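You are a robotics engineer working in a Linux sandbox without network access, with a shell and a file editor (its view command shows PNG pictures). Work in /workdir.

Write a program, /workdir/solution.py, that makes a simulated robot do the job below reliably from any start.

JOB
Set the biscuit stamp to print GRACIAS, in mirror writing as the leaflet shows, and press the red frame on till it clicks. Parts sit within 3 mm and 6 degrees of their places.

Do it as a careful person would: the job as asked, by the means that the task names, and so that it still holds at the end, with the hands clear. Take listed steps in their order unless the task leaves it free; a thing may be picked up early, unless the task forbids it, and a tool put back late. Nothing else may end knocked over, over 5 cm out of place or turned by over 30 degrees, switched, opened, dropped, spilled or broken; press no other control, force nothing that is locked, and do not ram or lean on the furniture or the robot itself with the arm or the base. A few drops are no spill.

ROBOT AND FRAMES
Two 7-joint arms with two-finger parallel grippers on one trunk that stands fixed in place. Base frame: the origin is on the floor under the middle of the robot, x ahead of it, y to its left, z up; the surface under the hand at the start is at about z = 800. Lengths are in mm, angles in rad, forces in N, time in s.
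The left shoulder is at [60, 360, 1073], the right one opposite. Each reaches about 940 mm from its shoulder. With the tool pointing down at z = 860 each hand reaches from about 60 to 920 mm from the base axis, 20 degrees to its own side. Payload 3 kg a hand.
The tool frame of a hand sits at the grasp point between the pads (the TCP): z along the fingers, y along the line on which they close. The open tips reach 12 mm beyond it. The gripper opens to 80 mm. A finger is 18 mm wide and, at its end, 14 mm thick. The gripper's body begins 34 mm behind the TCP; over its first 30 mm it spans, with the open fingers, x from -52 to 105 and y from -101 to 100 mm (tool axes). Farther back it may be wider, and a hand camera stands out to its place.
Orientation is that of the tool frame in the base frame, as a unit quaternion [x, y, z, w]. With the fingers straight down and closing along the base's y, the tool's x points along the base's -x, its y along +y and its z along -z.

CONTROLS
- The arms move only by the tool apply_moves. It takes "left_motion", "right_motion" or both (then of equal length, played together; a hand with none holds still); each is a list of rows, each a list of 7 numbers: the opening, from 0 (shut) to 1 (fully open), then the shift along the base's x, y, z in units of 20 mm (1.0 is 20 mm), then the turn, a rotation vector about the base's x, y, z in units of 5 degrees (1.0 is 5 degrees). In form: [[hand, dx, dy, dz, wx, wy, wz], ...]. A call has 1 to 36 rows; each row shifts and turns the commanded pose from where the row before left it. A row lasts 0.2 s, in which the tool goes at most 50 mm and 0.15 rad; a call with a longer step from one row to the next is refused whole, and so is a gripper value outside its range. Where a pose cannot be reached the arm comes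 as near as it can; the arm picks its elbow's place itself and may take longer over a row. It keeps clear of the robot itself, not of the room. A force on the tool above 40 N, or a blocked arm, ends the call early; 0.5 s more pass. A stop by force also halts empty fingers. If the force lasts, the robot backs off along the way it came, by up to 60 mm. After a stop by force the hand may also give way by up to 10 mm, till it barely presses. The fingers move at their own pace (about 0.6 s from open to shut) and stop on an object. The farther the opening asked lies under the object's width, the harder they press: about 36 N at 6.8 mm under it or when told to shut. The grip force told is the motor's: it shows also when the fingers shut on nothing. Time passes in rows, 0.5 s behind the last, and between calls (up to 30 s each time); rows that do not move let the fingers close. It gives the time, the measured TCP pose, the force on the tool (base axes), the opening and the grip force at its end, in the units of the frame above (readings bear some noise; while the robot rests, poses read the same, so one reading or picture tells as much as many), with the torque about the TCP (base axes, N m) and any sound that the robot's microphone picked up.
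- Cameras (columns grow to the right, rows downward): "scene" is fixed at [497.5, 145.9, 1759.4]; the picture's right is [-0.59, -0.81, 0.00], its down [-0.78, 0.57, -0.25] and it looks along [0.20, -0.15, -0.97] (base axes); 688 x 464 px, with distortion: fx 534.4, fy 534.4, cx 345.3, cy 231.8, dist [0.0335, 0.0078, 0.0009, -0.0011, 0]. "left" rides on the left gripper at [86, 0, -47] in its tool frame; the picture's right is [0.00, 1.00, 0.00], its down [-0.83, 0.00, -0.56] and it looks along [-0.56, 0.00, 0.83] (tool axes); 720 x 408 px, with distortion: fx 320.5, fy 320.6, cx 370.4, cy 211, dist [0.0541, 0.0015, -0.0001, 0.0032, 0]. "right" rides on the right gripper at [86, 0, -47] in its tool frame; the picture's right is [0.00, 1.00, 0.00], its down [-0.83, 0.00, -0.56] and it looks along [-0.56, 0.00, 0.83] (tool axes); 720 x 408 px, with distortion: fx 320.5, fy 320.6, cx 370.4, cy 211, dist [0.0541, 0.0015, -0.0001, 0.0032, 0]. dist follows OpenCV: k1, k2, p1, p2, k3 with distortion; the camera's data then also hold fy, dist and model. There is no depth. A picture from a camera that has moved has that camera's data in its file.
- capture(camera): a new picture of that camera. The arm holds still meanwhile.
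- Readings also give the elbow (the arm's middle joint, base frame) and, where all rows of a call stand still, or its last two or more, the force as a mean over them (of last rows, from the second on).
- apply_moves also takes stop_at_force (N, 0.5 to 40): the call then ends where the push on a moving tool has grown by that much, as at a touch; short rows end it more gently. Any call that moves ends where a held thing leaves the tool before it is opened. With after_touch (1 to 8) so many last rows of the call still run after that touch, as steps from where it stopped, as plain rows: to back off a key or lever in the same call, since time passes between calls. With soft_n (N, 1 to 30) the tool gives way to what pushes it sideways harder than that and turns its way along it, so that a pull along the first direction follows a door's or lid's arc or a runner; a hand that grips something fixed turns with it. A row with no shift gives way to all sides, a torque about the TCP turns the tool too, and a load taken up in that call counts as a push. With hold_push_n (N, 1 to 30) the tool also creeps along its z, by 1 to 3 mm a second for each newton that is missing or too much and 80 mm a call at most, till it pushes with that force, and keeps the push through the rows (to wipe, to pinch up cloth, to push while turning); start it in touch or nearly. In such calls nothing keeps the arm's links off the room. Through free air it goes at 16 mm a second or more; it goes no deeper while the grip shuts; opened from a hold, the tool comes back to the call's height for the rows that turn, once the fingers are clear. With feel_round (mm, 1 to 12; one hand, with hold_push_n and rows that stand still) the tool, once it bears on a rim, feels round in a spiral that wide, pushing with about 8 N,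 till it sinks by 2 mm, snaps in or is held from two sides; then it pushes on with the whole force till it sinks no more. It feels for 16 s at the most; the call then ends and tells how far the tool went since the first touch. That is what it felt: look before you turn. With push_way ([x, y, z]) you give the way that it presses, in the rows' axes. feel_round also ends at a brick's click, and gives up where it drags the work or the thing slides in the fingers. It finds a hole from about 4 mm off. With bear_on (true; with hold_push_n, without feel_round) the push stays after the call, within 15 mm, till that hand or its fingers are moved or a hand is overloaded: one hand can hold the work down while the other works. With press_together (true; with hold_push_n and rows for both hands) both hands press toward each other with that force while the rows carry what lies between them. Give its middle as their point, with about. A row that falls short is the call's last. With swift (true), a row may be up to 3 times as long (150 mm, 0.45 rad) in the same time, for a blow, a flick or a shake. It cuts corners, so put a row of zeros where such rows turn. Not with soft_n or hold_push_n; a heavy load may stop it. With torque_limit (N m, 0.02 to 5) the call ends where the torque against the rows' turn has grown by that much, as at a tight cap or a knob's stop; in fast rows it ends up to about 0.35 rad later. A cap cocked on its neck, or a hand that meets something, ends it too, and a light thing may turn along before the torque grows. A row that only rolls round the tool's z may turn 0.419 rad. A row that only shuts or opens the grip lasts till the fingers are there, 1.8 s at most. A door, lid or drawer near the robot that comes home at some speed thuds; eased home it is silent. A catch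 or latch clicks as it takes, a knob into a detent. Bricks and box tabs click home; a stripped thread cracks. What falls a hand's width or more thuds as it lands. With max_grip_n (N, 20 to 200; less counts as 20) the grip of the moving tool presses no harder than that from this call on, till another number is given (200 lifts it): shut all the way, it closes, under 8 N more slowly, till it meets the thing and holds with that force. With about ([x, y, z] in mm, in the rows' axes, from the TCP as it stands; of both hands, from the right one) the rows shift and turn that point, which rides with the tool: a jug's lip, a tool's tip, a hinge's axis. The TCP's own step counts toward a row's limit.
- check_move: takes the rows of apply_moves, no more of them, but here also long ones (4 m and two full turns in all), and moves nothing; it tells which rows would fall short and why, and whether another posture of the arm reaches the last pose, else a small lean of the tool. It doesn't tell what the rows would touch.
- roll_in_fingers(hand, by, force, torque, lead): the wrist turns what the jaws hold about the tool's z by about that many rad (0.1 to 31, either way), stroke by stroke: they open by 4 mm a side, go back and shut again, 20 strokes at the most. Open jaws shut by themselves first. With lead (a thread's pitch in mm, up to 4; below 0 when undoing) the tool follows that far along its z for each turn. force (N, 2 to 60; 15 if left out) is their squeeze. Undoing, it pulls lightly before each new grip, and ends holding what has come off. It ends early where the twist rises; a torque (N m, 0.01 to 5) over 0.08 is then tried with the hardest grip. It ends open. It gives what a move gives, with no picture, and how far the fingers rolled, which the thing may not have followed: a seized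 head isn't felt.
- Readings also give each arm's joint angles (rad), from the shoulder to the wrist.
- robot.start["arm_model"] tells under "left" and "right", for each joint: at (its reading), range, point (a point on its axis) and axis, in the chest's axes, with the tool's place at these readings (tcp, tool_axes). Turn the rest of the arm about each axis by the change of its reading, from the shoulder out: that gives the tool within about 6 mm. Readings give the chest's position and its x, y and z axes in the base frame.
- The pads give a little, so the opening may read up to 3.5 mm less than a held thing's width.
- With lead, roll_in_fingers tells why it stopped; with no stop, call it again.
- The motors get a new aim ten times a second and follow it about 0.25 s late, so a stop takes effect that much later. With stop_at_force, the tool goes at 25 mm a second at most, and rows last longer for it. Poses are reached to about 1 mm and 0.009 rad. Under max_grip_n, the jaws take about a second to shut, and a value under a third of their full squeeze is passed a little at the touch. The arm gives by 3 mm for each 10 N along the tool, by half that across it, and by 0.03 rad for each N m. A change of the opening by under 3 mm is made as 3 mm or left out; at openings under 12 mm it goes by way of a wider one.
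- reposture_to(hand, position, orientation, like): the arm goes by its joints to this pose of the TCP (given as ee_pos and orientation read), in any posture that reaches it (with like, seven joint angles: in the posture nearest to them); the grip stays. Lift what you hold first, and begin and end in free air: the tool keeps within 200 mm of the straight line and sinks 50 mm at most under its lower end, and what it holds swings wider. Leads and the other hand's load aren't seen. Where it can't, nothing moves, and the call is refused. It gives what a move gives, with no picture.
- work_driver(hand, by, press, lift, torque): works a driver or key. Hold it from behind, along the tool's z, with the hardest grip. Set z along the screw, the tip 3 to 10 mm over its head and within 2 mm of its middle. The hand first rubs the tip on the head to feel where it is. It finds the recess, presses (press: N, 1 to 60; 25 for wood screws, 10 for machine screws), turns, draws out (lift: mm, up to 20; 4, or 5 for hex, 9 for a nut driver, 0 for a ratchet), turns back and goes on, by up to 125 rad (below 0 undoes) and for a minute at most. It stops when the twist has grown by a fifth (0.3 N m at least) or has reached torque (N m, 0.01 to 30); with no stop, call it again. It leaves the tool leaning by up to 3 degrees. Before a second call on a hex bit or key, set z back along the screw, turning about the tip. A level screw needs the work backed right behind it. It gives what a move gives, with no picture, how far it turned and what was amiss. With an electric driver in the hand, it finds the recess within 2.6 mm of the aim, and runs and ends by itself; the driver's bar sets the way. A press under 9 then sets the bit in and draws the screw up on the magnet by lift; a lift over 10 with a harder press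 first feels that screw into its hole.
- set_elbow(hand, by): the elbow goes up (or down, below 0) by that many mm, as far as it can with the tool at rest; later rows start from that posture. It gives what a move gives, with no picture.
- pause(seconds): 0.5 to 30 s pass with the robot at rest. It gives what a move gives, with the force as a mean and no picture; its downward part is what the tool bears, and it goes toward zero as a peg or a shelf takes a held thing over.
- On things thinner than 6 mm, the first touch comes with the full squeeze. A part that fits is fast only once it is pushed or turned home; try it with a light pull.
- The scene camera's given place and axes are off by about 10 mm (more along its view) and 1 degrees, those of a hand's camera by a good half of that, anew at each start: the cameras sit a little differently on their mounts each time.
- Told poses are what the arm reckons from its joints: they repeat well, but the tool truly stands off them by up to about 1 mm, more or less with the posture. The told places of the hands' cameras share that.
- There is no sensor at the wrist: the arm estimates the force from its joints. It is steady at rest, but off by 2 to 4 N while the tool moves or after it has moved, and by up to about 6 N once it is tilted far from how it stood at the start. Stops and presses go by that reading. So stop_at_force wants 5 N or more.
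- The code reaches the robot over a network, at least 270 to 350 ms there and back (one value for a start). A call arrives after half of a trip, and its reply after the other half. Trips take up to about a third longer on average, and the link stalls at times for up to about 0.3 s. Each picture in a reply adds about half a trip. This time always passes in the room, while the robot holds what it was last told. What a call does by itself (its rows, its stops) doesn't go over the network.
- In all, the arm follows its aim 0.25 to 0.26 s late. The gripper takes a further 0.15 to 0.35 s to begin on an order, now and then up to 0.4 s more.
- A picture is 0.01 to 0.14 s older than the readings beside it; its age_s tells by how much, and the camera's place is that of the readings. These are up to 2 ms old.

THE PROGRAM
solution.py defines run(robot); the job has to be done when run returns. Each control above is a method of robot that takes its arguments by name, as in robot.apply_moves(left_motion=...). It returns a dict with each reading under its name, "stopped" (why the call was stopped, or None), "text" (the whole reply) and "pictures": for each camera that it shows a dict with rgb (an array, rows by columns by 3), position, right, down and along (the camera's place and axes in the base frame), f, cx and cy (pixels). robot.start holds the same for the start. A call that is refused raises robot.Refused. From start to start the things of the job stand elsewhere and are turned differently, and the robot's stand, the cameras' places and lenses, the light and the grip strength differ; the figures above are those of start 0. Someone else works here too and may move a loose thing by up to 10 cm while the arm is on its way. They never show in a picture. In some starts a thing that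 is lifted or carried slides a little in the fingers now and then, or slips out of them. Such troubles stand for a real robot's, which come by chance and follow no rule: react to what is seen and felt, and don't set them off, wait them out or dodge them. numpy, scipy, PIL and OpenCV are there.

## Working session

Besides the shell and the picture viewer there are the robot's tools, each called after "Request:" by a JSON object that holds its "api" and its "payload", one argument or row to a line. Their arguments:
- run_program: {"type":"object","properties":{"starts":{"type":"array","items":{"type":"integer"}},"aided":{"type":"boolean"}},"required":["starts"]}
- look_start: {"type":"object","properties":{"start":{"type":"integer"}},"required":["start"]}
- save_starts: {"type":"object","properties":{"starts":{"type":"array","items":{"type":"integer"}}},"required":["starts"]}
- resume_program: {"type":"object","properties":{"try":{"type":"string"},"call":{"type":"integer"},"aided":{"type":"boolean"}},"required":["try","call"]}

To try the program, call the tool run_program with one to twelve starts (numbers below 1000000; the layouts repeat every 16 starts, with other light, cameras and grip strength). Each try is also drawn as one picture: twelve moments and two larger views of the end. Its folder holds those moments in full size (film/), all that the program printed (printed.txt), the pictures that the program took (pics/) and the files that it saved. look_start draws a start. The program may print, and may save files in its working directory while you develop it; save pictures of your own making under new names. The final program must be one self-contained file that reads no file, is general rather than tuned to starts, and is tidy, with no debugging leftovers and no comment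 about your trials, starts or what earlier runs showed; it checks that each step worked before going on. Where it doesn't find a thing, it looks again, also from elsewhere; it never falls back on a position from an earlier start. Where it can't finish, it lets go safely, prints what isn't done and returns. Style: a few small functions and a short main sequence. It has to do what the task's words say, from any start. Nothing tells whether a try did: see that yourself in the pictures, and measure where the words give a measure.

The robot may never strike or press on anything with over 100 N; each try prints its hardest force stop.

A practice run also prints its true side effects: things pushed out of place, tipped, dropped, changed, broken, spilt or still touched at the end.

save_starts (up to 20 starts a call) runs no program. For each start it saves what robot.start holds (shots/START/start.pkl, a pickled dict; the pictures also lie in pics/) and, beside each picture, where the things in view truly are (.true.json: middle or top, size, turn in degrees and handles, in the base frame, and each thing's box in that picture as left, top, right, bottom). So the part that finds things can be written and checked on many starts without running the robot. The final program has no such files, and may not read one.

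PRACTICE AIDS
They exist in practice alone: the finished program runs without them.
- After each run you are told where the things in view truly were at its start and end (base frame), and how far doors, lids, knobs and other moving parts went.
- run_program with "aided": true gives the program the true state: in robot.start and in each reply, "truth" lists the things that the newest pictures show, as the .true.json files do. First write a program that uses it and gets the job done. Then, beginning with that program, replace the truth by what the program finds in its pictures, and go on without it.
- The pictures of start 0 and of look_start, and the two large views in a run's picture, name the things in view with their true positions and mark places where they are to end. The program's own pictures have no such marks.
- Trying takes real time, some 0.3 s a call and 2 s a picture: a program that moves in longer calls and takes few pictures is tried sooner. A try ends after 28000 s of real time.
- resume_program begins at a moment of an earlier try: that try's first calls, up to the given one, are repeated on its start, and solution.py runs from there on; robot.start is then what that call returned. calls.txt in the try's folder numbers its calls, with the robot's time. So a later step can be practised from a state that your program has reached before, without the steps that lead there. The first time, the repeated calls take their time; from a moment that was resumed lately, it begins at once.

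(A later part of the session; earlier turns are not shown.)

```bash
cd /workdir; cat src/d_arm.py
```

```text
# ---------------------------------------------------------------- room to move

class Relief:
    """The height of whatever stands on the table, as a map with 1 mm cells."""

    CORNER, SIZE = np.array([-100.0, -900.0]), (1400, 1800)

    def __init__(self, heights=None):
        self.heights = np.full(self.SIZE, TABLE, np.float32) if heights is None else heights.copy()

    def add(self, points):
        """Fill the outline of these points up to the highest of them."""
        outline = cv2.convexHull(np.round(points[:, 1::-1] - self.CORNER[::-1]).astype(np.int32))
        patch = cv2.fillConvexPoly(np.zeros(self.SIZE, np.float32), outline, points[:, 2].max())
        np.maximum(self.heights, patch, out=self.heights)

    def among(self, things):
        """A copy with these things on it, widened by a narrow and by a wide margin."""
        relief = Relief(self.heights)
        for thing in things:
            for part in thing.shape.boxes:
                relief.add(apply(thing.pose, corners([part])))
        relief.narrow, relief.wide = (cv2.dilate(relief.heights, disc(r)) for r in (2, 8))
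        return relief

    def under(self, points, heights):
        """How high the map is under each point."""
        i, j = (np.round(points[..., k] - self.CORNER[k]).astype(int).clip(0, self.SIZE[k] - 1) for k in (0, 1))
        return heights[i, j]

    def room(self, poses, points, heights):
        """For each pose, the least height of its points over the map."""
        points = points @ poses[:, :3, :3].transpose(0, 2, 1) + poses[:, None, :3, 3]
        return (points[..., 2] - self.under(points, heights)).min(-1)


def disc(radius):
    return cv2.getStructuringElement(cv2.MORPH_ELLIPSE, (2 * radius + 1, 2 * radius + 1))


def finger_points(opening):
    """Points on both fingers in the tool frame; the fingers thicken toward the hand."""
    points = lattice((-9, 0, -34), (9, 1, 12), 6)
    points[:, 1] = opening / 2 + points[:, 1] * np.interp(points[:, 2], (-34, -6, 12), (28, 16, 14))
    return np.r_[points, points * (1, -1, 1)]


HAND = np.concatenate([lattice(*box(21, 102, -46, -34), 14), lattice(*box(32, 102, -100, -46), 28),
                       lattice((-52, -18, -80), (-30, 18, -35), 16), lattice((72, -20, -80), (110, 20, -39), 14),
                       lattice(*box(58, 58, -280, -100), 60)])
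BALL = 100 * unit(lattice(*box(1, 1, -1, 1), 0.5))
JOINT = np.array([(x, y, -55.0 if x or y else -80.0) for x, y in product((-60, 0, 60), repeat=2)])


# ---------------------------------------------------------------- arms

class Arm:
    """One arm with its hand and camera."""

    REACH, UPPER, FORE = 704.0, 326.6, 392.8
    UNITS = np.array([20.0, 20.0, 20.0, 5.0, 5.0, 5.0])

    def __init__(self, robot, name):
        self.robot, self.name, self.camera = robot, name, Camera(robot, name)
        model = robot.start["arm_model"][name]
        self.shoulder = np.add(robot.start["chest position"], model["point"][0])
        self.side = np.sign(self.shoulder[1])
        self.sense = np.sign([model["axis"][0][2], -np.dot(model["axis"][6], model["tool_axes"][2])])
        self.twists = np.sort(np.degrees(model["range"][6]) * self.sense[1]) + (16, -16)
        self.read(robot.start)
        self.eye = inv(self.pose) @ told_pose(robot.start["pictures"][name])
        self.aim, self.settled, self.opening = self.pose, 3, 80.0
        self.load = self.hold = self.grasp = None

    def read(self, reply):
        self.pose = shift(*reply[self.name + "_ee_pos"])
        self.pose[:3, :3] = Rotation.from_quat(reply[self.name + "_orientation"]).as_matrix()
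        self.width, self.joints, self.elbow = (reply[self.name + key] for key in ("_width", "_joint angles", "_elbow"))
        self.text = reply["text"]

    def look(self):
        """A picture from the hand. Its camera's axes are told more finely than the tool's, its place less well."""
        view = self.camera.look()
        self.pose = placed(view.told @ inv(self.eye), self.pose[:3, 3])
        view.told = self.pose @ self.eye
        for finger in np.split(finger_points(self.width), 2):
            view.cover(apply(self.pose, finger))
        if self.load:
            self.load.pose = self.pose @ self.hold
        return view

    def look_past_load(self):
        return self.look().without(self.load) if self.load else self.look()

    def mask(self, view):
        """Mark what this arm hides from another camera."""
        wrist = self.posture(self.pose[None])[0][0]
        stops = [self.shoulder - (0, 0, 300), self.shoulder, self.elbow, wrist, *apply(self.pose, [(0, 0, -207), (0, 0, -50)])]
        for point in np.linspace(stops[:-1], stops[1:], 8).reshape(-1, 3):
            if apply(inv(view.pose), point)[2] > 110:
                view.cover(point + BALL)

    def measure_load(self, view):
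        """See how the load sits in the fingers: as it was taken or sunk a little, unless it has clearly moved further."""
        view, shape, half = copy(view), self.load.shape, self.grasp.width / 2 + 0.3
        view.told = self.eye
        view.uncover()
        fingers = [Thing(Shape("finger", [box(8.5, 14, -34, 11.5)]), shift(y=side * (half + 14))) for side in (-1, 1)]

        def support(thing):
            return redness(thing, [view]) if shape is FRAME else plainness(thing, view)

        sunk = [shift(z=z) @ self.hold for z in (0, -1, 1.5, 3)]
        pivots = np.array([0, -1, 1]) * 170 / shape.corners.max()
        moved = [shift(x, 0, z) @ turn(y=a) @ self.hold for x, z, a in product((0, -3, 3), (0, -3, 3), pivots)]
        fits = [best_fit(shape, sunk, [view], CLOSE[2:], fingers, support, firmness=(5, 0.3, 1.5, 1.5, 15, 1.5)),
                best_fit(shape, moved, [view], CLOSE, fingers, support, firmness=(0.3, 0.3, 0.3, 1.5, 0.3, 1.5))]
        merits = [agreement + support(thing) for thing, agreement in fits]
        found, agreement = fits[int(merits[1] > merits[0] + 0.15)]
        note('load', agreement, step_between(self.hold, found.pose), *([] if found is fits[1][0] else ['alt', fits[1][1], step_between(self.hold, fits[1][0].pose)[::2]]), fits[0][1])
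        if max(agreement for _, agreement in fits) < 0.42:
            raise Trouble("the %s sits askew in the fingers" % shape.name)
        self.hold, self.load.pose = found.pose, self.pose @ found.pose

    def bearing(self, poses):
        return np.degrees(np.arctan2(poses[:, 1, 3] - self.shoulder[1], poses[:, 0, 3] - self.shoulder[0]))

    def coordinates(self, poses):
        """Place, swing from straight down, and yaw as the wrist can take it."""
        spin = Rotation.from_matrix(poses[:, :3, :3] @ DOWN[:3, :3])
        yaw = 2 * np.arctan2(*spin.as_quat()[:, 2:].T)
        swing = (spin * Rotation.from_rotvec(np.outer(-yaw, (0, 0, 1)))).as_rotvec()
        least = self.bearing(poses) + self.twists.mean() - 180
        return np.c_[poses[:, :3, 3], np.degrees(swing[:, :2]), least + (np.degrees(yaw) - least) % 360]

    def posture(self, poses):
        """For each pose, wrist, elbow and forearm axis with the elbow on top."""
        axis = poses[:, :3, 2]
        knuckle = poses[:, :3, 3] - 207 * axis
        forearm = knuckle - self.shoulder
        for _ in range(4):
            wrist = knuckle - 88 * unit(forearm - axis * dot(forearm, axis))
            span, out = norm(wrist - self.shoulder, axis=1)[:, None], unit(wrist - self.shoulder)
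            up = unit((0, 0, 1) - out * out[:, 2:])
            run = (span ** 2 + self.UPPER ** 2 - self.FORE ** 2) / (2 * span)
            rise = np.sqrt(np.maximum(self.UPPER ** 2 - run ** 2, 0))
            slope = np.arctan2(rise, span - run) + 0.21
            forearm = out * np.cos(slope) - up * np.sin(slope)
        return wrist, self.shoulder + out * run + up * rise, forearm

    def slack(self, poses):
        """For each pose, what is left to the arm's nearest limit, in mm or degrees."""
        wrist, _, forearm = self.posture(poses)
        span = norm(wrist - self.shoulder, axis=1)
        bend = np.degrees(np.arccos(dot(forearm, poses[:, :3, 2])[:, 0]))
        twist = np.degrees(np.arctan2(dot(forearm, poses[:, :3, 1]), -dot(forearm, poses[:, :3, 0])))[:, 0]
        twist = (-twist - self.twists.mean() + 180) % 360 + self.twists.mean() - 180
        plain = self.coordinates(poses)[:, 5] - self.bearing(poses)
        return np.min([self.REACH - span, span - 260, bend - 24, 115 - abs(twist - plain),
                       twist - self.twists[0], self.twists[1] - twist, 260 + self.side * poses[:, 1, 3]], 0)

    def room(self, poses, relief, opening):
        """For each pose, how far fingers, hand and arm stay above everything, margins taken off."""
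        wrist, elbow, _ = self.posture(poses)
        links = np.r_[np.linspace(wrist, elbow, 9), np.linspace(elbow, self.shoulder, 7)[1:4]][:, :, None] + JOINT
        return np.min([relief.room(poses, finger_points(opening), relief.narrow) - 1.5,
                       relief.room(poses, HAND, relief.wide) - 3,
                       (links[..., 2] - relief.under(links, relief.wide)).min((0, 2))], 0)

    def clearance(self, poses, relief):
        """The same for the hand as it is now, with what it holds."""
        room = self.room(poses, relief, max(self.width, self.opening))
        if self.load:
            room = np.minimum(room, relief.room(poses, apply(self.hold, self.load.shape.hull), relief.wide))
        return room

    @staticmethod
    def line(stops, detail=1):
        """Poses along straight lines through these coordinates, so many to a row."""
        steps = []
        for a, b in zip(stops, stops[1:]):
            rows = max(norm((b - a)[:3]) / 40, (norm((b - a)[3:5]) + abs(b - a)[5]) / 7.5, 1)
            steps += list(np.linspace(a, b, detail * int(np.ceil(rows)) + 1)[1:])
        return np.array([shift(*q[:3]) @ turn(*q[3:5]) @ turn(z=q[5]) @ DOWN for q in steps])

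    def route(self, goal, relief):
        """The shortest of a few ways to the goal that keeps the hand and its load clear."""
        ends = self.coordinates(np.array([self.pose, goal]))
        ways = [ends]
        for height, inset in product((890, 920, 960, 1020, 1110, 1160), (0, 0.12, 0.3)):
            over = [np.r_[q[:2] + inset * (self.shoulder[:2] - q[:2]), max(q[2], height), q[3:]] for q in ends]
            erect = [q * (1, 1, 1, 0, 0, 1) for q in over]
            ways += [[ends[0], *over, ends[1]], [ends[0], *erect, ends[1]]]
        for way in sorted(ways, key=lambda w: abs(np.diff(w, axis=0)).sum()):
            poses = np.r_[[self.pose], self.line(way, 4)]
            room = self.clearance(poses, relief)
            gone = np.r_[0, norm(np.diff(poses[:, :3, 3], axis=0), axis=1).cumsum()]
            need = np.minimum(np.minimum(room[0] + gone / 8, room[-1] + (gone[-1] - gone) / 8) - 1, 14)
            if (room >= need).all() and self.slack(poses).min() > min(-8, self.slack(poses[:1])[0] - 1):
                return self.line(way)
        raise Trouble("the %s hand finds no free way" % self.name)

    def follow(self, poses, **options):
        """Move through the poses, one a row, and tell whether the arm came through unhindered."""
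        rows = []
        for T in [*poses, poses[-1]]:
            step = np.round(step_between(self.aim, T) / self.UNITS, 2)
            self.aim = nudged(self.aim, step * self.UNITS)
            rows.append([self.opening / 80, *step.tolist()])
        for first in range(0, len(rows), 36):
            reply = self.robot.apply_moves(**{self.name + "_motion": rows[first:first + 36]}, **options)
            self.read(reply)
            if reply["stopped"] or "out of reach" in self.text:
                self.aim, self.settled = self.pose, 0
                self.check_load()
                return False
        # Rows count from the commanded pose, which is not told: it is averaged from the readings.
        self.settled = min(self.settled + 1, 4)
        self.aim = nudged(self.aim, step_between(self.aim, self.pose) / self.settled)
        self.check_load()
        return True

    def check_load(self):
        if self.load and "left the tool" in self.text:
            self.grip(0)
        if self.load and self.width < 0.4 * self.grasp.width:
            lost, self.load = self.load, None
            raise Trouble("the %s slipped out of the fingers" % lost.shape.name)

    def unwind(self, relief):
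        """Bring an elbow that has strayed back on top, where there is room for it."""
        stray, here = abs(self.joints[2]), self.pose[None]
        if stray < 0.35 or self.clearance(here, relief)[0] < 20 + 40 * stray ** 2:
            return
        bearing = self.bearing(here)[0]
        first, last = np.radians([bearing, self.coordinates(here)[0, 5] - bearing]) * self.sense
        try:
            self.read(self.robot.reposture_to(
                hand=self.name, position=self.pose[:3, 3].tolist(), like=[first, 0.3, 0, self.joints[3], 0, 1.3, last],
                orientation=Rotation.from_matrix(self.pose[:3, :3]).as_quat().tolist()))
            self.aim, self.settled = self.pose, 0
        except self.robot.Refused:
            pass

    def go(self, goal, relief):
        """Move to the goal through free air."""
        for _ in range(2):
            self.follow(self.route(goal, relief))
            self.unwind(relief)
            if norm(step_between(self.pose, goal)) < 4:
                return
        raise Trouble("the %s hand did not get where it should" % self.name)

    def slide(self, goal, **options):
        """Move straight to the goal."""
        return self.follow(self.line(self.coordinates(np.array([self.pose, goal]))), **options)

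    def lower(self, goal, step, force):
        """Move straight to the goal in short rows, and tell whether nothing was in the way."""
        way = step_between(self.pose, goal)
        count = int(max(norm(way[:3]) / step, norm(way[3:]) / 4)) + 1
        return self.follow([nudged(self.pose, way * (k + 1) / count) for k in range(count)], stop_at_force=force)

    def grip(self, opening):
        self.opening = opening
        self.read(self.robot.apply_moves(**{self.name + "_motion": [[opening / 80, 0, 0, 0, 0, 0, 0]]}))

    def seize(self, thing, grasp):
        """Shut the fingers on a thing, which comes to their middle, and make sure that they hold it."""
        self.grip(0)
        note('width', self.width, grasp.width)
        if abs(self.width - grasp.width) > (3 if grasp.neat else min(9, 0.6 * grasp.width)):
            self.grip(grasp.opening)
            raise Trouble("the fingers did not get hold of the " + thing.shape.name)
        x, _, z = apply(inv(self.pose) @ thing.pose, grasp.squared[:3, 3])
        self.load, self.grasp, self.hold = thing, grasp, shift(x, 0, z) @ inv(grasp.squared)

    def rise(self):
        """Take a hand that is down among the parts straight up."""
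        if self.pose[2, 3] < TABLE + 110:
            self.slide(shift(z=50) @ self.pose)

    def park(self, relief):
        goal = shift(620, 480 * self.side, 1130) @ turn(z=-90 * self.side) @ DOWN
        if norm(step_between(self.pose, goal)) > 4:
            self.go(goal, relief)

    def lookouts(self, point, distances, relief):
        """Poses within reach from which the camera looks at the point."""
        poses = []
        for distance, yaw, pitch, roll in product(distances, range(0, 360, 15), (-10, 5, 20, 34), (-15, 0, 15)):
            T = turn(z=yaw) @ DOWN @ turn(roll, pitch)
            poses.append(placed(T, point - apply(T @ self.eye, (0, 0, distance))))
        poses = np.array(poses)
        poses = poses[self.slack(poses) > 5]
        return poses[self.clearance(poses, relief) > 20] if len(poses) else poses
```

```bash
cd /workdir; cat src/e_plan.py src/z_dev.py
```

```text
# ---------------------------------------------------------------- planning

# The tool's pose on the part, and that pose once the pads have squared the part up.
Grasp = namedtuple("Grasp", "pose squared width opening cost neat")


def grasps(axis, width, low, high, lifts, steepness=(-2, 2)):
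    """Grasps that close along one axis of a part and keep the finger tips from passing a box."""
    middle, half, found = np.add(high, low) / 2, np.subtract(high, low) / 2, []
    for angle, y, lift in product(range(0, 360, 10), np.eye(3)[axis] * [[1], [-1]], lifts):
        z = apply(turn(*angle * y), np.eye(3)[axis - 1])
        T = shift(*middle + np.clip(2 * z, -1, 1) * (half - 12 * abs(z) - 9 * abs(np.cross(y, z))) - lift * z)
        T[:3, :3] = np.c_[np.cross(y, z), y, z]
        if steepness[0] < -z[2] < steepness[1]:
            found.append(Grasp(T, T, width, width + 12, 0.8 * lift / max(*lifts, 1), True))
    return found


def askew(grasp, roll, yaw, x):
    """A grasp whose pads meet a tile at an angle or off its middle; good enough to get it out of a tight place."""
    skew = np.hypot(roll, yaw)
    opening, cost = 3 * round((grasp.width + 9 + skew / 5) / 3), grasp.cost + (skew / 16) ** 2 + abs(x) / 8
    return Grasp(grasp.pose @ turn(roll, 0, yaw) @ shift(x), grasp.pose, grasp.width, opening, cost, False)


def touch(T, opening, side):
    """The hand turned like T, with the lowest edge of a finger tip on the origin."""
    tip = np.array([0, side * (opening / 2 + 7), 12]) - np.sign(T[2, :3].round(2)) * (9, 7 if side else 14, 0)
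    return Grasp(placed(T, -apply(T, tip)), None, 0, opening, abs(side) / 2 + 4 * abs(T[2, 1]), False)


def block_grasps():
    """Across the wood, at its middle or toward an end; else across the tray, at an angle, so that the pads swing the block round."""
    found = []
    for x in (0, -35, 35, -70, 70):
        found += [g._replace(cost=g.cost + abs(x) / 35) for g in grasps(1, 56, (x - 12, 0, -30), (x + 12, 0, -12), (0, 7), (0.75, 2))]
        for g, yaw in product(grasps(1, 35, (0.9 * x - 10, 0, -10), (0.9 * x + 10, 0, 0), (0,), (0.75, 2)), range(-30, 31, 15)):
            found.append(Grasp(placed(turn(z=yaw) @ g.pose, g.pose[:3, 3]), g.pose, 35, 50 + abs(yaw) // 2, 3 + abs(yaw) / 15, False))
    return found


def frame_grasps():
    """Across the frame from above or below, on a long wall, or on an end wall. Only its middle will do for pressing it on."""
    found = grasps(1, 44, (-12, 0, 5), (12, 0, 19), (0, 4, 9), (0.8, 2)) + grasps(1, 44, (-12, 0, 0), (12, 0, 14), (0, 4, 8), (-2, -0.8))
    for end in (-1, 1):
        across = grasps(1, 44, (55 * end - 12, 0, 5), (55 * end + 12, 0, 19), (0, 4, 9), (0.8, 2))
        side = [g for g in grasps(2, 19.3, (55 * end - 9, -10, 10), (55 * end + 9, 10, 10), (17,)) if abs(g.pose[1, 2]) > 0.9]
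        wall = (grasps(0, 8.5, (81.2 * end, -11, 8), (81.2 * end, 11, 19), (0,), (0.9, 2))
                + grasps(0, 3.8, (83.6 * end, -12, 0), (83.6 * end, 12, 14), (0,), (-2, -0.7)))
        found += [g._replace(neat=False, cost=g.cost + (g.width < 10)) for g in across + side + wall]
    return found


GRASPS = {
    "tile": grasps(1, 22, (-10, 0, 14), (10, 0, 20), (0,), (0.7, 2)) + grasps(1, 22, (-6, 0, 13), (6, 0, 20), (0,), (0.4, 0.7))
    + grasps(1, 26, (-5, 0, 1), (5, 0, 21), (0, 5), (-2, 0.4))
    + grasps(0, 18, (0, -7, 6), (0, 7, 17), (0, 4, 8)) + grasps(2, 23.5, (-5, -7, 11.7), (5, 7, 11.7), (0, 5)),
    "block": block_grasps(),
    "frame": frame_grasps(),
}
ASKEW = [askew(*choice) for choice in product(GRASPS["tile"], (-22, -11, 0, 11, 22), (-30, -15, 0, 15, 30), (-3, 0, 3))]
TOUCHES = [touch(turn(z=yaw) @ DOWN @ turn(roll, pitch), *finger)
           for yaw, roll, pitch, finger in product(range(0, 360, 15), *[range(-48, 49, 8)] * 2, ((0, 0), (80, -1), (80, 1)))]


def merits(arms, poses, choices, relief, most_lean=47):
    """For each arm, pose of a part and grasp: how good the hand's pose is, or minus infinity."""
    tools = np.array(poses)[:, None] @ np.array([g.pose for g in choices])
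    openings = np.array([g.opening for g in choices])
    lean = np.degrees(np.arccos(np.clip(-tools[..., 2, 2], -1, 1)))
    merit = np.full((len(arms), *lean.shape), -np.inf)
    for (arm, mine), opening in product(zip(arms, merit), set(openings)):
        wanted = np.argwhere((lean < most_lean) & (openings == opening))
        for first in range(0, len(wanted), 500):
            chosen = tuple(wanted[first:first + 500].T)
            slack, room = arm.slack(tools[chosen]), arm.room(tools[chosen], relief, opening)
            good = np.minimum(slack, 25) / 20 + np.minimum(room, 6) / 8 - (lean[chosen] / 25) ** 2 - 2
            mine[chosen] = np.where((slack > 0) & (room > 0), good, -np.inf)
    return merit - [g.cost for g in choices]


def offers(arms, thing, relief, least=-np.inf):
    """The best grasps, of at least this merit, at which a thing can be taken where it is; and their merits for each arm."""
    for choices in [GRASPS[thing.shape.name]] + [ASKEW] * (thing.shape is TILE):
        merit = merits(arms, [thing.pose], choices, relief)[:, 0]
        best = [i for i in np.argsort(-merit.max(0))[:80] if merit[:, i].max() > least]
        if best:
            return [choices[i] for i in best], merit[:, best]
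    raise NoWay("no hand can get at the " + thing.shape.name)


def free_spots(board, relief, count):
    """Level places far from all else, near the middle of the arms' reach."""
    points = apply(board.pose, grid(np.arange(-200, 201, 20), np.arange(-260, 101, 20), 0)).reshape(-1, 3)
    points[:, 2] = surface(board, points)
    around = points[:, None] + grid(*[np.arange(-120, 121, 6)] * 2, 0).reshape(-1, 3)
    rise, away = relief.under(around, relief.narrow) - around[..., 2], norm(around - points[:, None], axis=2)
    space = np.where(abs(rise) > 4, np.where(rise > 15, away, 2 * away), 120).min(1)
    merit, spots = np.minimum(space, 90) - norm(points[:, :2] - (620, 0), axis=1) / 8, []
    for _ in range(count):
        spots.append(points[merit.argmax()])
        merit[norm(points - spots[-1], axis=1) < 90] = -np.inf
    return spots


def level_places(shape, board, relief):
    """Places where a long part rests on one level; those near the middle of the arms' reach and with room round them first."""
    low, high = shape.corners.min(0), shape.corners.max(0)
    areas = np.array([grid(np.linspace(-1, 1, 30) * (high[0] + m), np.linspace(-1, 1, 15) * (high[1] + m), 0) for m in (4, 13, 22)])
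    places = []
    for x, y, yaw in product(range(-160, 161, 20), range(-240, 101, 20), range(-90, 270 if shape is FRAME else 91, 15)):
        T = board.pose @ shift(x, y) @ turn(z=yaw)
        T[2, 3] = level = surface(board, T[:3, 3])
        tight = relief.under(apply(T, areas), relief.narrow).max((1, 2)) > level + 3
        if not tight[0] and relief.under(apply(T, areas[0]), relief.heights).min() > level - 3:
            cost = norm(T[:2, 3] - (600, 0)) + 0.7 * abs((yaw + 90) % 180 - 90) - 5 * level + 60 * tight.sum()
            places.append((cost, T @ shift(z=-low[2])))
    return [T for _, T in sorted(places, key=lambda place: place[0])]


def spare_places(shape, board, relief, rests=RESTS[:1]):
    """Free places to put a part down."""
    if shape is not TILE:
        return level_places(shape, board, relief)[:150 if len(rests) > 1 else 16]
    return [resting(turn(z=yaw) @ rest, spot, spot[2])
            for spot, rest, yaw in product(free_spots(board, relief, 6), rests, range(0, 360, 30))]


def leanings(T):
    """The poses from which a tile tips over into this one."""
    axes = [axis for axis in np.eye(3) if abs(axis @ T[2, :3]) < 0.5]
    middle, lowest = apply(T, MIDDLE), apply(T, TILE.corners)[:, 2].min()
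    return [resting(T @ turn(*angle * axis), middle, lowest) for axis, angle in product(axes, (-20, 20))]


def way_stations(arms, shape, goals, board, relief):
    """The goals, then the places from which one move leads there, then those two moves off; each with its worth."""
    worth = np.zeros(len(goals))
    yield goals, worth
    stops, choices = spare_places(shape, board, relief, RESTS[:5]), [g for g in GRASPS[shape.name] if g.neat and g.cost < 0.5]
    lifting = merits(arms, stops, choices, relief)
    for _ in range(3):
        values = (lifting + (merits(arms, goals, choices, relief) + worth[:, None]).max(1, keepdims=True)).max((0, 2))
        found = [(T, value) for T, value in zip(stops, values) if np.isfinite(value)]
        found += [(leaning, value - 0.5) for T, value in found if shape is TILE for leaning in leanings(T)]
        if not found:
            return
        goals, worth = map(np.array, zip(*found))
        yield goals, worth


def plan(thing, arms, choices, merit, goals, board, relief):
    """The next move that brings a thing nearer to a goal: arm, grasp, where to take it, and whether that is a goal.

    Where no grasp suits both ends, the thing is set down on the way; a tile may be let go leaning, to tip over.
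    """
    up = abs(thing.pose[2, :3]).argmax()
    for moves, (places, worth) in enumerate(way_stations(arms, thing.shape, goals, board, relief)):
        total = merits(arms, places, [g._replace(pose=g.squared) for g in choices], relief) + worth[:, None] + merit[:, None]
        plain = [T[2, up] * np.sign(thing.pose[2, up]) > 0.99 and apply(T, thing.shape.corners)[:, 2].min() < TABLE + 20 for T in places]
        total[:, ~np.array(plain)[:, None] & ~np.array([g.neat for g in choices])] = -np.inf
        total[:, [moves > 0 and sits_at(thing, [T], 10, 10) for T in places]] = -np.inf
        if np.isfinite(total).any():
            arm, place, grasp = np.unravel_index(total.argmax(), total.shape)
            return arms[arm], choices[grasp], places[place], moves == 0
    raise NoWay("no hand can take the %s where it has to go" % thing.shape.name)


def top_of(thing, way):
    """Where a finger presses to draw a part this way: on a tile behind the middle, so that it does not tip; on the frame's rim."""
    points = apply(thing.pose, thing.shape.points)
    if thing.shape is TILE:
        return shift(*(apply(thing.pose, MIDDLE) - 3 * unit(way))[:2], points[:, 2].max())
    return shift(*points[norm(points - points.mean(0) - 15 * unit(way) - (0, 0, 40), axis=1).argmin()])


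def ease(arms, thing, relief):
    """The merit of the best grasp on a thing, as far as it makes a difference."""
    return np.clip(merits(arms, [thing.pose], GRASPS[thing.shape.name], relief).max(), -6, -1)


def plan_drag(thing, arms, board, relief):
    """Arm, touch and way with which a finger tip can draw a part from a tight place to a better one."""
    def worth(T):
        return ease(arms, Thing(thing.shape, T), relief) - norm(T[:3, 3] - board.place) / 60

    middle, now, options = apply(thing.pose, MIDDLE), worth(thing.pose), []
    at_start = merits(arms, [top_of(thing, np.array([0, 0, 1]))], TOUCHES, relief, 56).max((0, 1))
    touches = [TOUCHES[i] for i in np.argsort(-at_start)[:500]]
    for angle, length in product(range(0, 360, 15), (15, 30, 60)):
        way = length * (board.pose @ turn(z=angle))[:3, 0]
        steps = np.array([shift(*share * way) for share in np.linspace(0, 1, 7)])
        room, gain = relief.room(steps @ thing.pose, thing.shape.points, relief.narrow), worth(steps[-1] @ thing.pose) - now
        if gain > 0.15 and room.min() > min(room[0], 0) - 3 and surface(board, middle + way) == surface(board, middle):
            merit = merits(arms, steps[::3] @ top_of(thing, way), touches, relief, 56).min(1)
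            arm, choice = np.unravel_index(merit.argmax(), merit.shape)
            options.append((merit.max() + gain, arms[arm], touches[choice], way))
    if not any(np.isfinite(option[0]) for option in options):
        raise NoWay("no finger can get at the " + thing.shape.name)
    return max(options, key=lambda option: option[0])[1:]


def plan_handover(giver, taker, relief):
    """A pose in the air at which the other hand can take the frame by its top, beside the hand that holds it; and that grasp."""
    end, options = -55 if giver.grasp.pose[0, 3] > 0 else 55, []
    poses = np.array([shift(x, 0, z) @ turn(-90 * taker.side) @ turn(z=spin)
                      for x, z, spin in product(range(400, 701, 50), range(980, 1101, 40), range(0, 360, 30))])
    for grasp in (g for g in GRASPS["frame"] if norm(g.pose[:3, 3] - (end, 0, 17)) < 1):
        hands = (giver, poses @ inv(giver.hold)), (taker, poses @ grasp.pose), (taker, poses @ grasp.pose @ shift(z=-60))
        merit = np.min([np.minimum(arm.slack(T), arm.room(T, relief, 80) - 15) for arm, T in hands], 0).clip(max=25)
        merit = np.where(merit > 0, merit - poses[:, 2, 3] / 10, -np.inf)
        options.append((merit.max(), poses[merit.argmax()], grasp))
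    merit, pose, grasp = max(options, key=lambda option: option[0])
    if not np.isfinite(merit):
        raise Trouble("the hands can't pass the frame to each other")
    return pose, grasp


def handy(arms, pose, relief):
    """Whether the hands can set the letters and the frame with ease on a block at this pose."""
    block = Thing(BLOCK, pose)
    letters = merits(arms, [pockets(block, i)[0] for i in range(len(WORD))], [g for g in GRASPS["tile"] if g.width == 22], relief)
    return min(letters.max((0, 2)).min(), merits(arms, seats(block), [g for g in GRASPS["frame"] if g.neat], relief).max()) > -2


def pockets(block, index):
    """The poses in which a letter of the word may sit."""
    return [block.pose @ shift(POCKETS[index], 0, -9) @ turn(z=yaw) for yaw in (0, 180)[:1 + (WORD[index] in REVERSIBLE)]]


def seats(block):
    """The poses in which the frame may sit."""
    return [block.pose @ shift(z=-12) @ turn(z=yaw) for yaw in (0, 180)]


def sits_at(thing, poses, distance=3, angle=6):
    steps = np.array([step_between(T, thing.pose) for T in poses])
    return ((norm(steps[:, :3], axis=1) < distance) & (norm(steps[:, 3:], axis=1) < angle)).any()


import pickle, traceback, os
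LOG, NOTES, LAST, MATES = [], [], {}, []
def note(*a):
    def f(x):
        if isinstance(x, (tuple, list)): return '(' + ' '.join(map(f, x)) + ')'
        if isinstance(x, np.ndarray): return '[' + ' '.join('%.1f' % v for v in x.ravel()) + ']'
        return '%.2f' % x if isinstance(x, float) else str(x)
    if a[0] == 'MATE': MATES.append((len(LOG) - 1, LAST['r']))
    NOTES.append('%d/%d %.0fs ' % (LAST.get('n', 0), len(LOG) - 1, LAST.get('clock', 0)) + ' '.join(map(f, a)))
def trouble_note(t):
    note('TROUBLE', t)
    if not isinstance(t, Trouble): note(traceback.format_exc())
    elif 'did not get where' in str(t): note('  text', LAST['r']['text'].replace('\n', ' | '), LAST.get('goal'))
def kind(t): return 'tile ' + (t.letter or '?') if t.shape is TILE else t.shape.name
class Overtime(BaseException): pass
class Spy:
    def __init__(s, robot): s.robot, s.start, s.Refused = robot, robot.start, robot.Refused
    def __getattr__(s, name):
        def call(**k):
            LAST['n'] = LAST.get('n', 0) + 1
            if LAST.get('clock', 0) - s.start.get('clock', 0) > 1700: raise Overtime()
            r = getattr(s.robot, name)(**k)
            LAST['clock'] = r.get('clock', LAST.get('clock', 0))
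            if name == 'capture':
                b = LAST['bench']; c = [a.camera for a in b.arms] + [b.scene]
                ts = b.loose + [a.load for a in b.arms if a.load]
                st = dict(things=[(kind(t), t.pose, t.letter) for t in ts], clicked=b.clicked, seated=sorted(b.letters),
                          grasps={a.name: tuple(a.grasp) if a.grasp else None for a in b.arms}, cams={x.name: (x.mount, tuple(x.cast)) for x in c},
                          arms={a.name: (a.width, a.hold if a.load else None, ts.index(a.load) if a.load else None) for a in b.arms},
                          fixed=(b.board.pose, b.leaflet.pose) if b.leaflet else None)
                pic = dict(r['pictures'][k['camera']]); pic['rgb'] = cv2.imencode('.png', pic['rgb'])[1]
                LOG.append(dict(cam=k['camera'], pic=pic, truth=r.get('truth'), r=LAST.get('r'), st=st, n=LAST['n']))
            else:
                LAST['r'] = {a: v for a, v in r.items() if a not in ('pictures', 'truth')}
                odd = [l for l in r['text'].split('\n') if any(w in l.lower() for w in ('reach', 'heard', 'click', 'thud', 'slip', 'blocked')) and not l.startswith('stopped')]
                if odd or r['stopped'] and 'changed by as much' not in r['stopped']: note('  !', name, str(r['stopped'])[:70], [l[:90] for l in odd])
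            return r
        return call
_go = Arm.go
def _spy_go(self, goal, relief):
    LAST['goal'] = self.coordinates(goal[None])[0]; _go(self, goal, relief)
Arm.go = _spy_go
_run, _init = run, Bench.__init__
def _spy_init(self, robot):
    LAST['bench'] = self; now = robot.start
    if now.get('clock', 0) > 1:
        name = min((l.split() for l in open('/workdir/resume.txt')), key=lambda w: abs(float(w[1]) - now['clock']))[0]
        robot.start = pickle.load(open('/workdir/runs/%s/log.pkl' % name, 'rb'))['start']; LAST['start'] = robot.start
    _init(self, robot)
    if now.get('clock', 0) > 1:
        self.ground = Relief(np.full(Relief.SIZE, TABLE + 70, np.float32))
        for a in self.arms: a.read(now); a.aim, a.settled = a.pose, 0
Bench.__init__ = _spy_init
def run(robot):
    try:
        _run(Spy(robot))
    except (Exception, Overtime):
        note(traceback.format_exc()); print(traceback.format_exc()[-150:])
    finally:
        pickle.dump(dict(log=LOG, mates=MATES, start={k: v for k, v in LAST.get('start', robot.start).items()}), open('log.pkl', 'wb'))
        import resource; note('peak MB', resource.getrusage(0).ru_maxrss // 1024)
        open('notes.txt', 'w').write('\n'.join(NOTES) + '\n')
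```

```bash
cd /workdir; cat src/f_job.py
```

```text
# ---------------------------------------------------------------- keeping track of things

def varied(poses, count):
    """A few of the poses whose orientations differ most, with the camera's steepest among them."""
    flat = poses[:, :3, :3].reshape(-1, 9)
    chosen = [poses[:, 2, 0].argmax()]
    while len(chosen) < count:
        chosen.append(norm(flat[:, None] - flat[chosen], axis=2).min(1).argmax())
    return poses[chosen]


class Bench:
    """The arms, and what is known about the things in front of them."""

    def __init__(self, robot):
        self.arms, self.scene = [Arm(robot, name) for name in ("left", "right")], Camera(robot, "scene")
        self.ground, self.random = Relief(np.full(Relief.SIZE, TABLE + 240, np.float32)), np.random.default_rng(0)
        self.board = self.leaflet = self.block = self.frame = None
        self.loose, self.letters, self.clicked, self.moves = [], set(), False, 0

    def tiles(self):
        return [t for t in self.loose if t.shape is TILE]

    def scenery(self, without=None):
        return [t for t in self.loose + [self.board, self.leaflet] if t is not without]

    def relief(self, *without):
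        return self.ground.among([t for t in self.loose if t not in without])

    def seat(self, letters):
        """Count the tiles in these pockets as a part of the block."""
        self.letters, self.block.shape = letters, stamp(letters)

    def varied_merit(self, merit):
        """The more moves have gone by without a letter set, the less the choice of a grasp sticks to its merit."""
        return merit + self.random.uniform(0, np.clip(self.moves / 2 - 2, 0, 3), merit.shape)

    def send(self, arm, goal):
        """Move one arm, with the other out of its way."""
        relief = self.relief()
        for other in self.arms:
            if other is not arm:
                other.park(relief)
        arm.go(goal, relief)

    def look_round(self, arm, point, distances, count, relief):
        """Pictures of a point from several sides, as far as the arm gets there."""
        poses, views = arm.lookouts(point, distances, relief), []
        poses = varied(poses, count) if len(poses) else [arm.pose]
        for T in sorted(poses, key=lambda T: arm.side * arm.coordinates(T[None])[0, 5]):
            with suppress(Trouble):
                arm.go(T, relief)
            views.append(arm.look_past_load())
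        arm.park(relief)
        return views

    def tour(self):
        """Pictures from above with the arms out of the way, and from both hands from several sides."""
        for arm in self.arms:
            arm.rise()
            arm.opening = 0 if arm.load else 80
            arm.park(self.relief())
        views = [self.scene.look()]
        for arm in self.arms:
            arm.mask(views[0])
            views.append(arm.look_past_load())
        board, relief = find_board(views), Relief()
        relief.add(apply(board.pose, corners([box(700, 400, 0, 110)])))
        for y in range(0, 200, 10):
            relief.add(apply(board.pose, corners([((-255, 140 + y, 0), (255, 400, min(1.38 * y + 10, 260)))])))
        for arm in self.arms:
            target = board.place + (0, 90 * arm.side, 0) + self.random.uniform(-20, 20, 3)
            views += self.look_round(arm, target, (270, 330), 5, relief.among([]))
        return views

    def survey(self):
        """Find everything anew."""
        views, cameras = self.tour(), [self.scene] + [arm.camera for arm in self.arms]
        held = [arm.load for arm in self.arms if arm.load]
        self.board = calibrate(views, cameras)
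        self.leaflet, self.loose = find_leaflet(views, self.board), []
        for name, find in (("block", find_block), ("frame", find_frame)):
            if getattr(self, name) not in held:
                part, agreement = find(views, self.board, self.leaflet, self.scenery())
                note('survey', name, agreement, step_between(np.eye(4), inv(self.board.pose) @ part.pose))
                if agreement < 0.42:
                    raise Trouble("the %s is not to be seen" % name)
                setattr(self, name, part)
                self.loose.append(part)
        self.ground = find_relief(views, self.board, self.leaflet, self.loose)
        found = [self.tile_among([spot], views) for spot in self.spots(views, 0.45)]
        self.loose += [tile for tile in found if tile and tile.letter]
        fit(self.loose + [self.board], views, (5, 4, 3, 3, 2, 2, 1.5), self.scenery(), cameras + views)
        if not held:
            self.read_word(views)
            self.ground = find_relief(views, self.board, self.leaflet, self.loose)
            self.search(views)
        for tile in self.tiles():
            tile.pose = levelled(tile.pose)
        self.ground = find_relief(views, self.board, self.leaflet, self.loose)
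        note('SURVEY', ''.join(t.letter or '?' for t in self.tiles()), sorted(self.letters))

    def spots(self, views, least):
        """Where tiles may lie that are not known yet."""
        known = Relief(np.where(self.ground.heights > TABLE + 100, self.ground.heights, np.float32(TABLE))).among(self.loose)
        return tile_spots(views, self.board, self.leaflet, self.block, known, least)

    def tile_among(self, spots, views):
        """The likeliest tile at one of these spots, or None."""
        relief = Relief().among([self.board, self.block, self.frame])
        found = [find_tile(spot, views, relief, self.scenery()) for spot in spots]
        for (m, t), spot in zip(found, spots):
            if not t or m < 0.85 or not t.letter or lean_of(t.pose) > 5:
                note('  spot', apply(inv(self.board.pose), spot[:3, 3]), m, *([t.letter, apply(inv(self.board.pose) @ t.pose, MIDDLE), lean_of(t.pose)] if t else []))
        return max(found, key=lambda pair: pair[0], default=(0, None))[1]

    def lacking(self):
        """Whether there are too few tiles for the rest of the word."""
        found = Counter(tile.letter for tile in self.tiles())
        wanted = Counter(letter for index, letter in enumerate(WORD) if index not in self.letters)
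        return sum((wanted - found).values()) > found[None]

    def search(self, views):
        """As long as tiles are lacking, look closely at the spots where one may lie."""
        tried = []
        while self.lacking() and len(tried) < 6:
            points = [s[:3, 3] for s in self.spots(views, 0) if all(norm(s[:3, 3] - point) > 15 for point in tried)]
            if not points:
                return
            tried.append(points[0])
            note('CLOSER', apply(inv(self.board.pose), points[0]))
            relief = self.relief()
            arm = max(self.arms, key=lambda arm: len(arm.lookouts(points[0], (180, 230), relief)))
            close = self.look_round(arm, points[0], (180, 230), 4, relief)
            fit(self.loose + [self.board], close, (4, 3, 2, 2), self.scenery(), close, firmness=(30,) * 6)
            views += close
            self.read_word(views)
            tile = self.tile_among([s for s in self.spots(views, 0) if norm(s[:3, 3] - points[0]) < 30][:2], views)
            self.loose += [tile] if tile else []

    def read_word(self, views):
        """See which letters sit in their pockets. A new word is set so that it stands upright below the leaflet."""
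        readings = []
        for block in (Thing(BLOCK, self.block.pose @ turn(z=yaw)) for yaw in (0, 180)):
            letters = {i for i in range(len(WORD)) if holds(block, i, views, self.scenery(self.block))}
            readings.append((len(letters) + block.pose[:3, 1] @ self.board.pose[:3, 1] / 3, block.pose, letters))
        _, self.block.pose, letters = max(readings, key=lambda reading: reading[0])
        self.seat(letters)
        taken = [T for index in letters for T in pockets(self.block, index)]
        self.loose = [t for t in self.loose if not (t.shape is TILE and taken and sits_at(t, taken, 5, 181))]

    def track(self, arm, thing):
        """Take a close picture, and bring the poses of a resting thing and of the arm's load up to date."""
        view, others = arm.look(), self.scenery(thing)
        if arm.load:
            arm.measure_load(view)
            others.append(arm.load)

        def support(guess):
            tiles = [guess] if thing.shape is TILE else [Thing(TILE, pockets(guess, i)[0]) for i in self.letters]
            return redness(guess, [view]) if thing is self.frame else sum(read_letter(t, [view], others) for t in tiles)

        if thing.shape is TILE:
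            guesses = [nudged(thing.pose, np.array([x, y, 0, 0, 0, yaw]))
                       for (x, y), yaw in product([(0, 0), *product((-2, 2), repeat=2)], (0, -12, 12))]
        else:
            guesses = [thing.pose @ shift(x, y) for x, y in [(0, 0), *product(range(-6, 7, 2), (-1.5, 1.5))]]
        found, agreement = best_fit(thing.shape, guesses, [view], CLOSE, others, support, firmness=(0.1, 0.1, 30, 10, 10, 0.05))
        note('track', kind(thing), agreement, step_between(thing.pose, found.pose), lean_of(found.pose))
        if agreement < 0.42:
            raise Trouble("the %s is not where it was" % thing.shape.name)
        thing.pose, thing.letter = found.pose, found.letter or thing.letter
        return view

    def inspect(self):
        """Read the word from above, and make sure that it is whole."""
        choices, relief = [], self.relief()
        for arm in self.arms:
            for T in arm.lookouts(self.block.place + self.random.uniform(-15, 15, 3), (170, 220), relief):
                eye = inv(self.block.pose) @ T @ arm.eye
                choices.append((abs(eye[0, 0]) - eye[2, 2] - norm(step_between(arm.pose, T)) / 2000, arm, T))
        _, arm, T = max(choices, key=lambda choice: choice[0])
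        with suppress(Trouble):
            self.send(arm, T)
        view = self.track(arm, self.frame if self.clicked else self.block)
        if self.clicked:
            self.block.pose = self.frame.pose @ shift(z=12)
        self.read_word([view])
        if len(self.letters) < len(WORD):
            raise Trouble("the word is not whole")
        return True


# ---------------------------------------------------------------- handling

def approach(bench, arm, thing, pose):
    """Look at a thing from this pose, and tell whether it is what and where it was taken to be."""
    known = copy(thing)
    bench.send(arm, pose)
    bench.track(arm, thing)
    return thing.letter == known.letter and sits_at(thing, [known.pose], 8, 15)


def take(bench, arm, thing, grasp):
    """Grip a thing and lift it, unless a close look calls for a new plan."""
    arm.opening = grasp.opening
    if not approach(bench, arm, thing, shift(z=45) @ thing.pose @ grasp.pose):
        return
    goal = thing.pose @ grasp.pose
    up = unit((0, 0, 1) - goal[:3, 1] * goal[2, 1])
    arm.slide(shift(*32 * up) @ goal)
    free = arm.lower(goal, 4, 8)
    note('at', free, step_between(goal, arm.pose))
    if not free and norm(step_between(goal, arm.pose)[:3]) > 3:
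        raise Trouble("something is in the way of the fingers")
    arm.seize(thing, grasp)
    bench.loose.remove(thing)
    arm.slide(shift(z=45) @ arm.pose)


def release(bench, arm):
    thing, arm.load = arm.load, None
    arm.grip(arm.grasp.opening)
    thing.pose = arm.pose @ arm.hold
    bench.loose.append(thing)
    arm.slide(shift(z=45) @ arm.pose)
    return thing


def set_down(bench, arm, place):
    """Put the load down, and see how it has come to rest."""
    goal = place @ inv(arm.hold)
    bench.send(arm, shift(z=30) @ goal)
    free = arm.lower(shift(z=0.5) @ goal, 3, 6)
    note('down', free, step_between(goal, arm.pose))
    if arm.pose[2, 3] - goal[2, 3] > 10:
        raise Trouble("something is in the way of the " + arm.load.shape.name)
    thing = release(bench, arm)
    if thing.shape is TILE:
        thing.pose = settled(thing.pose)
    thing.pose = shift(z=surface(bench.board, thing.place) - apply(thing.pose, thing.shape.corners)[:, 2].min()) @ thing.pose
    bench.track(arm, thing)


def drag(bench, thing):
    """Press a finger tip on a part and draw it into the open."""
    arm, finger, way = plan_drag(thing, bench.arms, bench.board, bench.relief(thing))
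    note('DRAG', kind(thing), arm.name, finger.opening, arm.coordinates(finger.pose[None])[0], way)
    arm.opening = finger.opening
    if not approach(bench, arm, thing, shift(z=28) @ top_of(thing, way) @ finger.pose @ shift(z=-20)):
        return
    goal = top_of(thing, way) @ finger.pose
    arm.slide(shift(z=16) @ goal)
    free = arm.lower(shift(z=-5) @ goal, 1.5, 6)
    note('touch', free, step_between(goal, arm.pose))
    if free or arm.pose[2, 3] > goal[2, 3] + 6:
        raise Trouble("the finger did not come down on the " + thing.shape.name)
    arm.follow([shift(*share * way - (0, 0, 2)) @ arm.pose for share in np.linspace(0, 1, 21)])
    note('dragged', step_between(goal, arm.pose), [l for l in arm.text.split('\n') if l.startswith(arm.name + '_force')])
    thing.pose = shift(*way) @ thing.pose
    arm.slide(shift(z=28) @ arm.pose @ shift(z=-20))
    bench.track(arm, thing)


def hand_over(bench, frame):
    """Pass a frame that is held by its underside or side to the other hand, which takes it by its top."""
    giver, taker = sorted(bench.arms, key=lambda arm: arm.load is not frame)
    giver.measure_load(giver.look())
    pose, grasp = plan_handover(giver, taker, bench.relief())
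    note('HANDOVER', giver.name, pose[:3, 3], giver.coordinates((pose @ inv(giver.hold))[None])[0], taker.coordinates((pose @ grasp.pose)[None])[0])
    bench.send(giver, pose @ inv(giver.hold))
    frame.pose, taker.opening = giver.pose @ giver.hold, 80
    taker.go(frame.pose @ grasp.pose @ shift(z=-60), bench.relief())
    free = taker.lower(frame.pose @ grasp.pose, 5, 10)
    note('at', free, step_between(frame.pose @ grasp.pose, taker.pose))
    taker.seize(frame, grasp)
    giver.load = None
    giver.grip(giver.grasp.opening)
    giver.slide(giver.pose @ shift(z=-60))


def turn_over(bench, frame, least):
    """Bring a frame that lies on its back or side to lie with its top up."""
    if frame in bench.loose:
        choices, merit = offers(bench.arms, frame, bench.relief(frame), least)
        arm, choice = np.unravel_index(bench.varied_merit(merit).argmax(), merit.shape)
        take(bench, bench.arms[arm], frame, choices[choice])
    if frame not in bench.loose:
        hand_over(bench, frame)
        carry(bench, frame, None, set_down)


def carry(bench, thing, goals, finish, least=-np.inf):
    """Take a thing, at a grasp of at least this merit, to a goal or to a place on the way there."""
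    relief, holders = bench.relief(thing), [arm for arm in bench.arms if arm.load is thing]
    if thing is bench.frame and (DOWN @ holders[0].hold if holders else thing.pose)[2, 2] < 0.6:
        return turn_over(bench, thing, least)
    goals = goals or spare_places(thing.shape, bench.board, relief)
    if holders:
        choices, merit = [holders[0].grasp._replace(squared=inv(holders[0].hold), neat=True)], np.zeros((1, 1))
    else:
        choices, merit = offers(bench.arms, thing, relief, least)
    arm, grasp, place, last = plan(thing, holders or bench.arms, choices, bench.varied_merit(merit), goals, bench.board, relief)
    note('PLAN', kind(thing), arm.name, grasp[2:], 180 - lean_of(thing.pose @ grasp.pose), 180 - lean_of(place @ grasp.squared), last)
    if not holders:
        take(bench, arm, thing, grasp)
    if arm.load:
        (finish if last else set_down)(bench, arm, place)


def make_room(bench, thing):
    """Move a part of the stamp away that keeps the hands from a thing."""
    now, zone = ease(bench.arms, thing, bench.relief(thing)), Thing(Shape("zone", [box(100, 100, 0, 40)]), shift(*thing.place))
    parts = [t for t in bench.loose if t is not thing and t.letter in (None, *WORD)]
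    for part in sorted(parts, key=lambda t: t is bench.block):
        with suppress(NoWay):
            if ease(bench.arms, thing, bench.relief(thing, part)) > now + 1:
                note('ROOM', kind(part), 'for', kind(thing))
                return carry(bench, part, spare_places(part.shape, bench.board, bench.relief(part).among([zone])), set_down)
    raise NoWay("nothing can be moved out of the way")


def advance(bench, things, goals=None, finish=set_down):
    """Make one move that brings one of the things nearer to a goal, or without goals, out of the way.

    A secure grasp is best. Where there is none, the thing is drawn into the open or room is made, if that can be done.
    """
    bench.moves += 1
    helps = (drag, make_room) if things and things[0].shape is TILE else (make_room, drag)
    moves = [(carry, t, goals, finish, -4) for t in things]
    moves += [(move, t) for move, t in product(helps, things) if t in bench.loose and t is not bench.block]
    moves += [(carry, t, goals, finish) for t in things]
    for move, *arguments in moves:
        with suppress(NoWay):
            return move(bench, *arguments)
    raise NoWay("no hand can get at a part")


def mate(bench, arm, place, entry, spread):
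    """Lower the load to its place in the block, whose rim it passes `entry` above that.

    Where the load lands on the rim it is tried again a little aside; the height at which it landed
    tells how far the camera misjudged it along the line of sight.
    """
    seat, misses = inv(bench.block.pose) @ place, []

    def tool(height, aside=(0, 0)):
        return bench.block.pose @ shift(*aside, height) @ seat @ inv(arm.hold)

    def height():
        return arm.pose[2, 3] - tool(0)[2, 3]

    bench.send(arm, tool(entry + 34))
    for attempt in range(12):
        view = bench.track(arm, bench.block)
        ray = unit(arm.load.place - view.pose[:3, 3]) @ bench.block.pose[:3, :3]
        aside = np.mean(misses[-3:] or [0]) * ray[:2] * ray[2] / (ray[2] ** 2 + 0.05)
        aside += spread * np.sqrt(attempt) * np.array([1.5 * np.cos(2.4 * attempt), np.sin(2.4 * attempt)])
        arm.slide(tool(entry + 20, aside))
        for level, step in ((entry + 6, 5), (entry + 2.5, 3), (-2, 1.5)):
            if not arm.lower(tool(level, aside), step, 6):
                break
        if 1.5 < height() < entry - 3:
            arm.lower(shift(z=-height() - 2) @ arm.pose, 1, 10)
        note('MATE', attempt, aside, step_between(tool(0), arm.pose) @ np.kron(np.eye(2), bench.block.pose[:3, :3]))
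        if height() < 2.5:
            return
        misses += [height() - entry + 0.5] * int(abs(height() - entry) < 3)
        arm.slide(tool(entry + 34))
    thing = arm.load
    carry(bench, thing, None, set_down)
    raise Trouble("the %s does not go into its place" % thing.shape.name)


def insert(bench, arm, place):
    """Set the tile in the hand into its pocket, and see that it sits there."""
    index = min(range(len(WORD)), key=lambda i: norm(step_between(pockets(bench.block, i)[0], place)[:3]))
    mate(bench, arm, place, 9, 0.35)
    bench.loose.remove(release(bench, arm))
    bench.seat(bench.letters | {index})
    if not holds(bench.block, index, [bench.track(arm, bench.block)], bench.scenery(bench.block)):
        raise Trouble("the letter %s does not sit in its pocket" % WORD[index])
    bench.moves = 0


def press(bench, arm, place):
    """Set the frame in the hand over the letters and press it till it clicks."""
    mate(bench, arm, place, 12, 0.7)
    for force in (30, 34, 37):
        arm.lower(shift(z=-14) @ arm.pose, 1, force)
        bench.clicked = "snap" in arm.text or "click" in arm.text
        note('PRESS', force, bench.clicked, step_between(place @ inv(arm.hold), arm.pose))
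        if bench.clicked:
            release(bench, arm).pose = seats(bench.block)[0]
            return
    raise Trouble("the frame does not click")


# ---------------------------------------------------------------- the job

def strays(bench):
    """What is left in a hand, or has come to lie on the block."""
    def on_block(thing):
        return (abs(apply(inv(bench.block.pose) @ thing.pose, thing.shape.points))[:, :2] < (93, 26)).all(1).any()

    return [arm.load for arm in bench.arms if arm.load] or [t for t in bench.loose if t is not bench.block and on_block(t)]


def place_block(bench):
    """Move a block that is tilted, overhangs or is hard to reach to a better place."""
    block, bare = bench.block, bench.ground.among([])
    for _ in range(4):
        level = lean_of(block.pose) < 2.5 and np.ptp(surface(bench.board, apply(block.pose, 0.95 * BLOCK.corners))) == 0
        if level and handy(bench.arms, block.pose, bare):
            return
        places = [T for T in level_places(BLOCK, bench.board, bench.relief(block))[:40] if handy(bench.arms, T, bare)]
        if level and not places:
            return
        advance(bench, [block], places[:16])


def set_letter(bench, index):
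    """Bring a tile with this letter of the word into its pocket. Tiles that can't be read are stood up first."""
    for _ in range(10):
        if index in bench.letters:
            return
        right, unread = ([t for t in bench.tiles() if t.letter == letter] for letter in (WORD[index], None))
        if not right + unread:
            raise Trouble("no tile with the letter %s is to be seen" % WORD[index])
        try:
            advance(bench, sorted(right, key=lambda t: -t.pose[2, 2]), pockets(bench.block, index), insert)
        except NoWay:
            advance(bench, unread)
    raise Trouble("the letter %s is not set" % WORD[index])


def press_frame(bench):
    for _ in range(5):
        advance(bench, [bench.frame], seats(bench.block), press)
        if bench.clicked:
            return
    raise Trouble("the frame is not on")


def assemble(bench):
    """Look at everything, and go on with the job from where it stands."""
    if bench.clicked:
        return True
    bench.survey()
    if strays(bench):
        advance(bench, strays(bench))
        return False
    with suppress(NoWay):
        place_block(bench)
    for index in range(len(WORD)):
        set_letter(bench, index)
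    bench.inspect()
    press_frame(bench)
    return True


def let_go(bench, arm):
    """Lower what the hand holds, however it sits there, onto a free spot."""
    if arm.load:
        goal = shift(*free_spots(bench.board, bench.relief(), 1)[0]) @ DOWN
        bench.send(arm, shift(z=120) @ goal)
        arm.lower(shift(z=14) @ goal, 4, 6)
        release(bench, arm)


def withdraw(bench):
    for arm in bench.arms:
        arm.rise()
        let_go(bench, arm)
        arm.park(bench.relief())
    return True


def persist(step, bench, rounds):
    """Repeat a step till it tells that it is done; whatever goes wrong only ends a round."""
    for _ in range(rounds):
        try:
            if step(bench):
                return True
        except Exception as trouble:
            print("Trouble:", trouble)
            trouble_note(trouble)
    return False


def run(robot):
    bench = Bench(robot)
    persist(assemble, bench, ROUNDS)
    if bench.clicked:
        persist(Bench.inspect, bench, 3)
    persist(withdraw, bench, 3)
    missing = [letter for index, letter in enumerate(WORD) if index not in bench.letters]
    if missing:
        print("Not seen in their pockets:", " ".join(missing))
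    print("The frame has clicked on." if bench.clicked else "Not done: the frame is not pressed on.")
```

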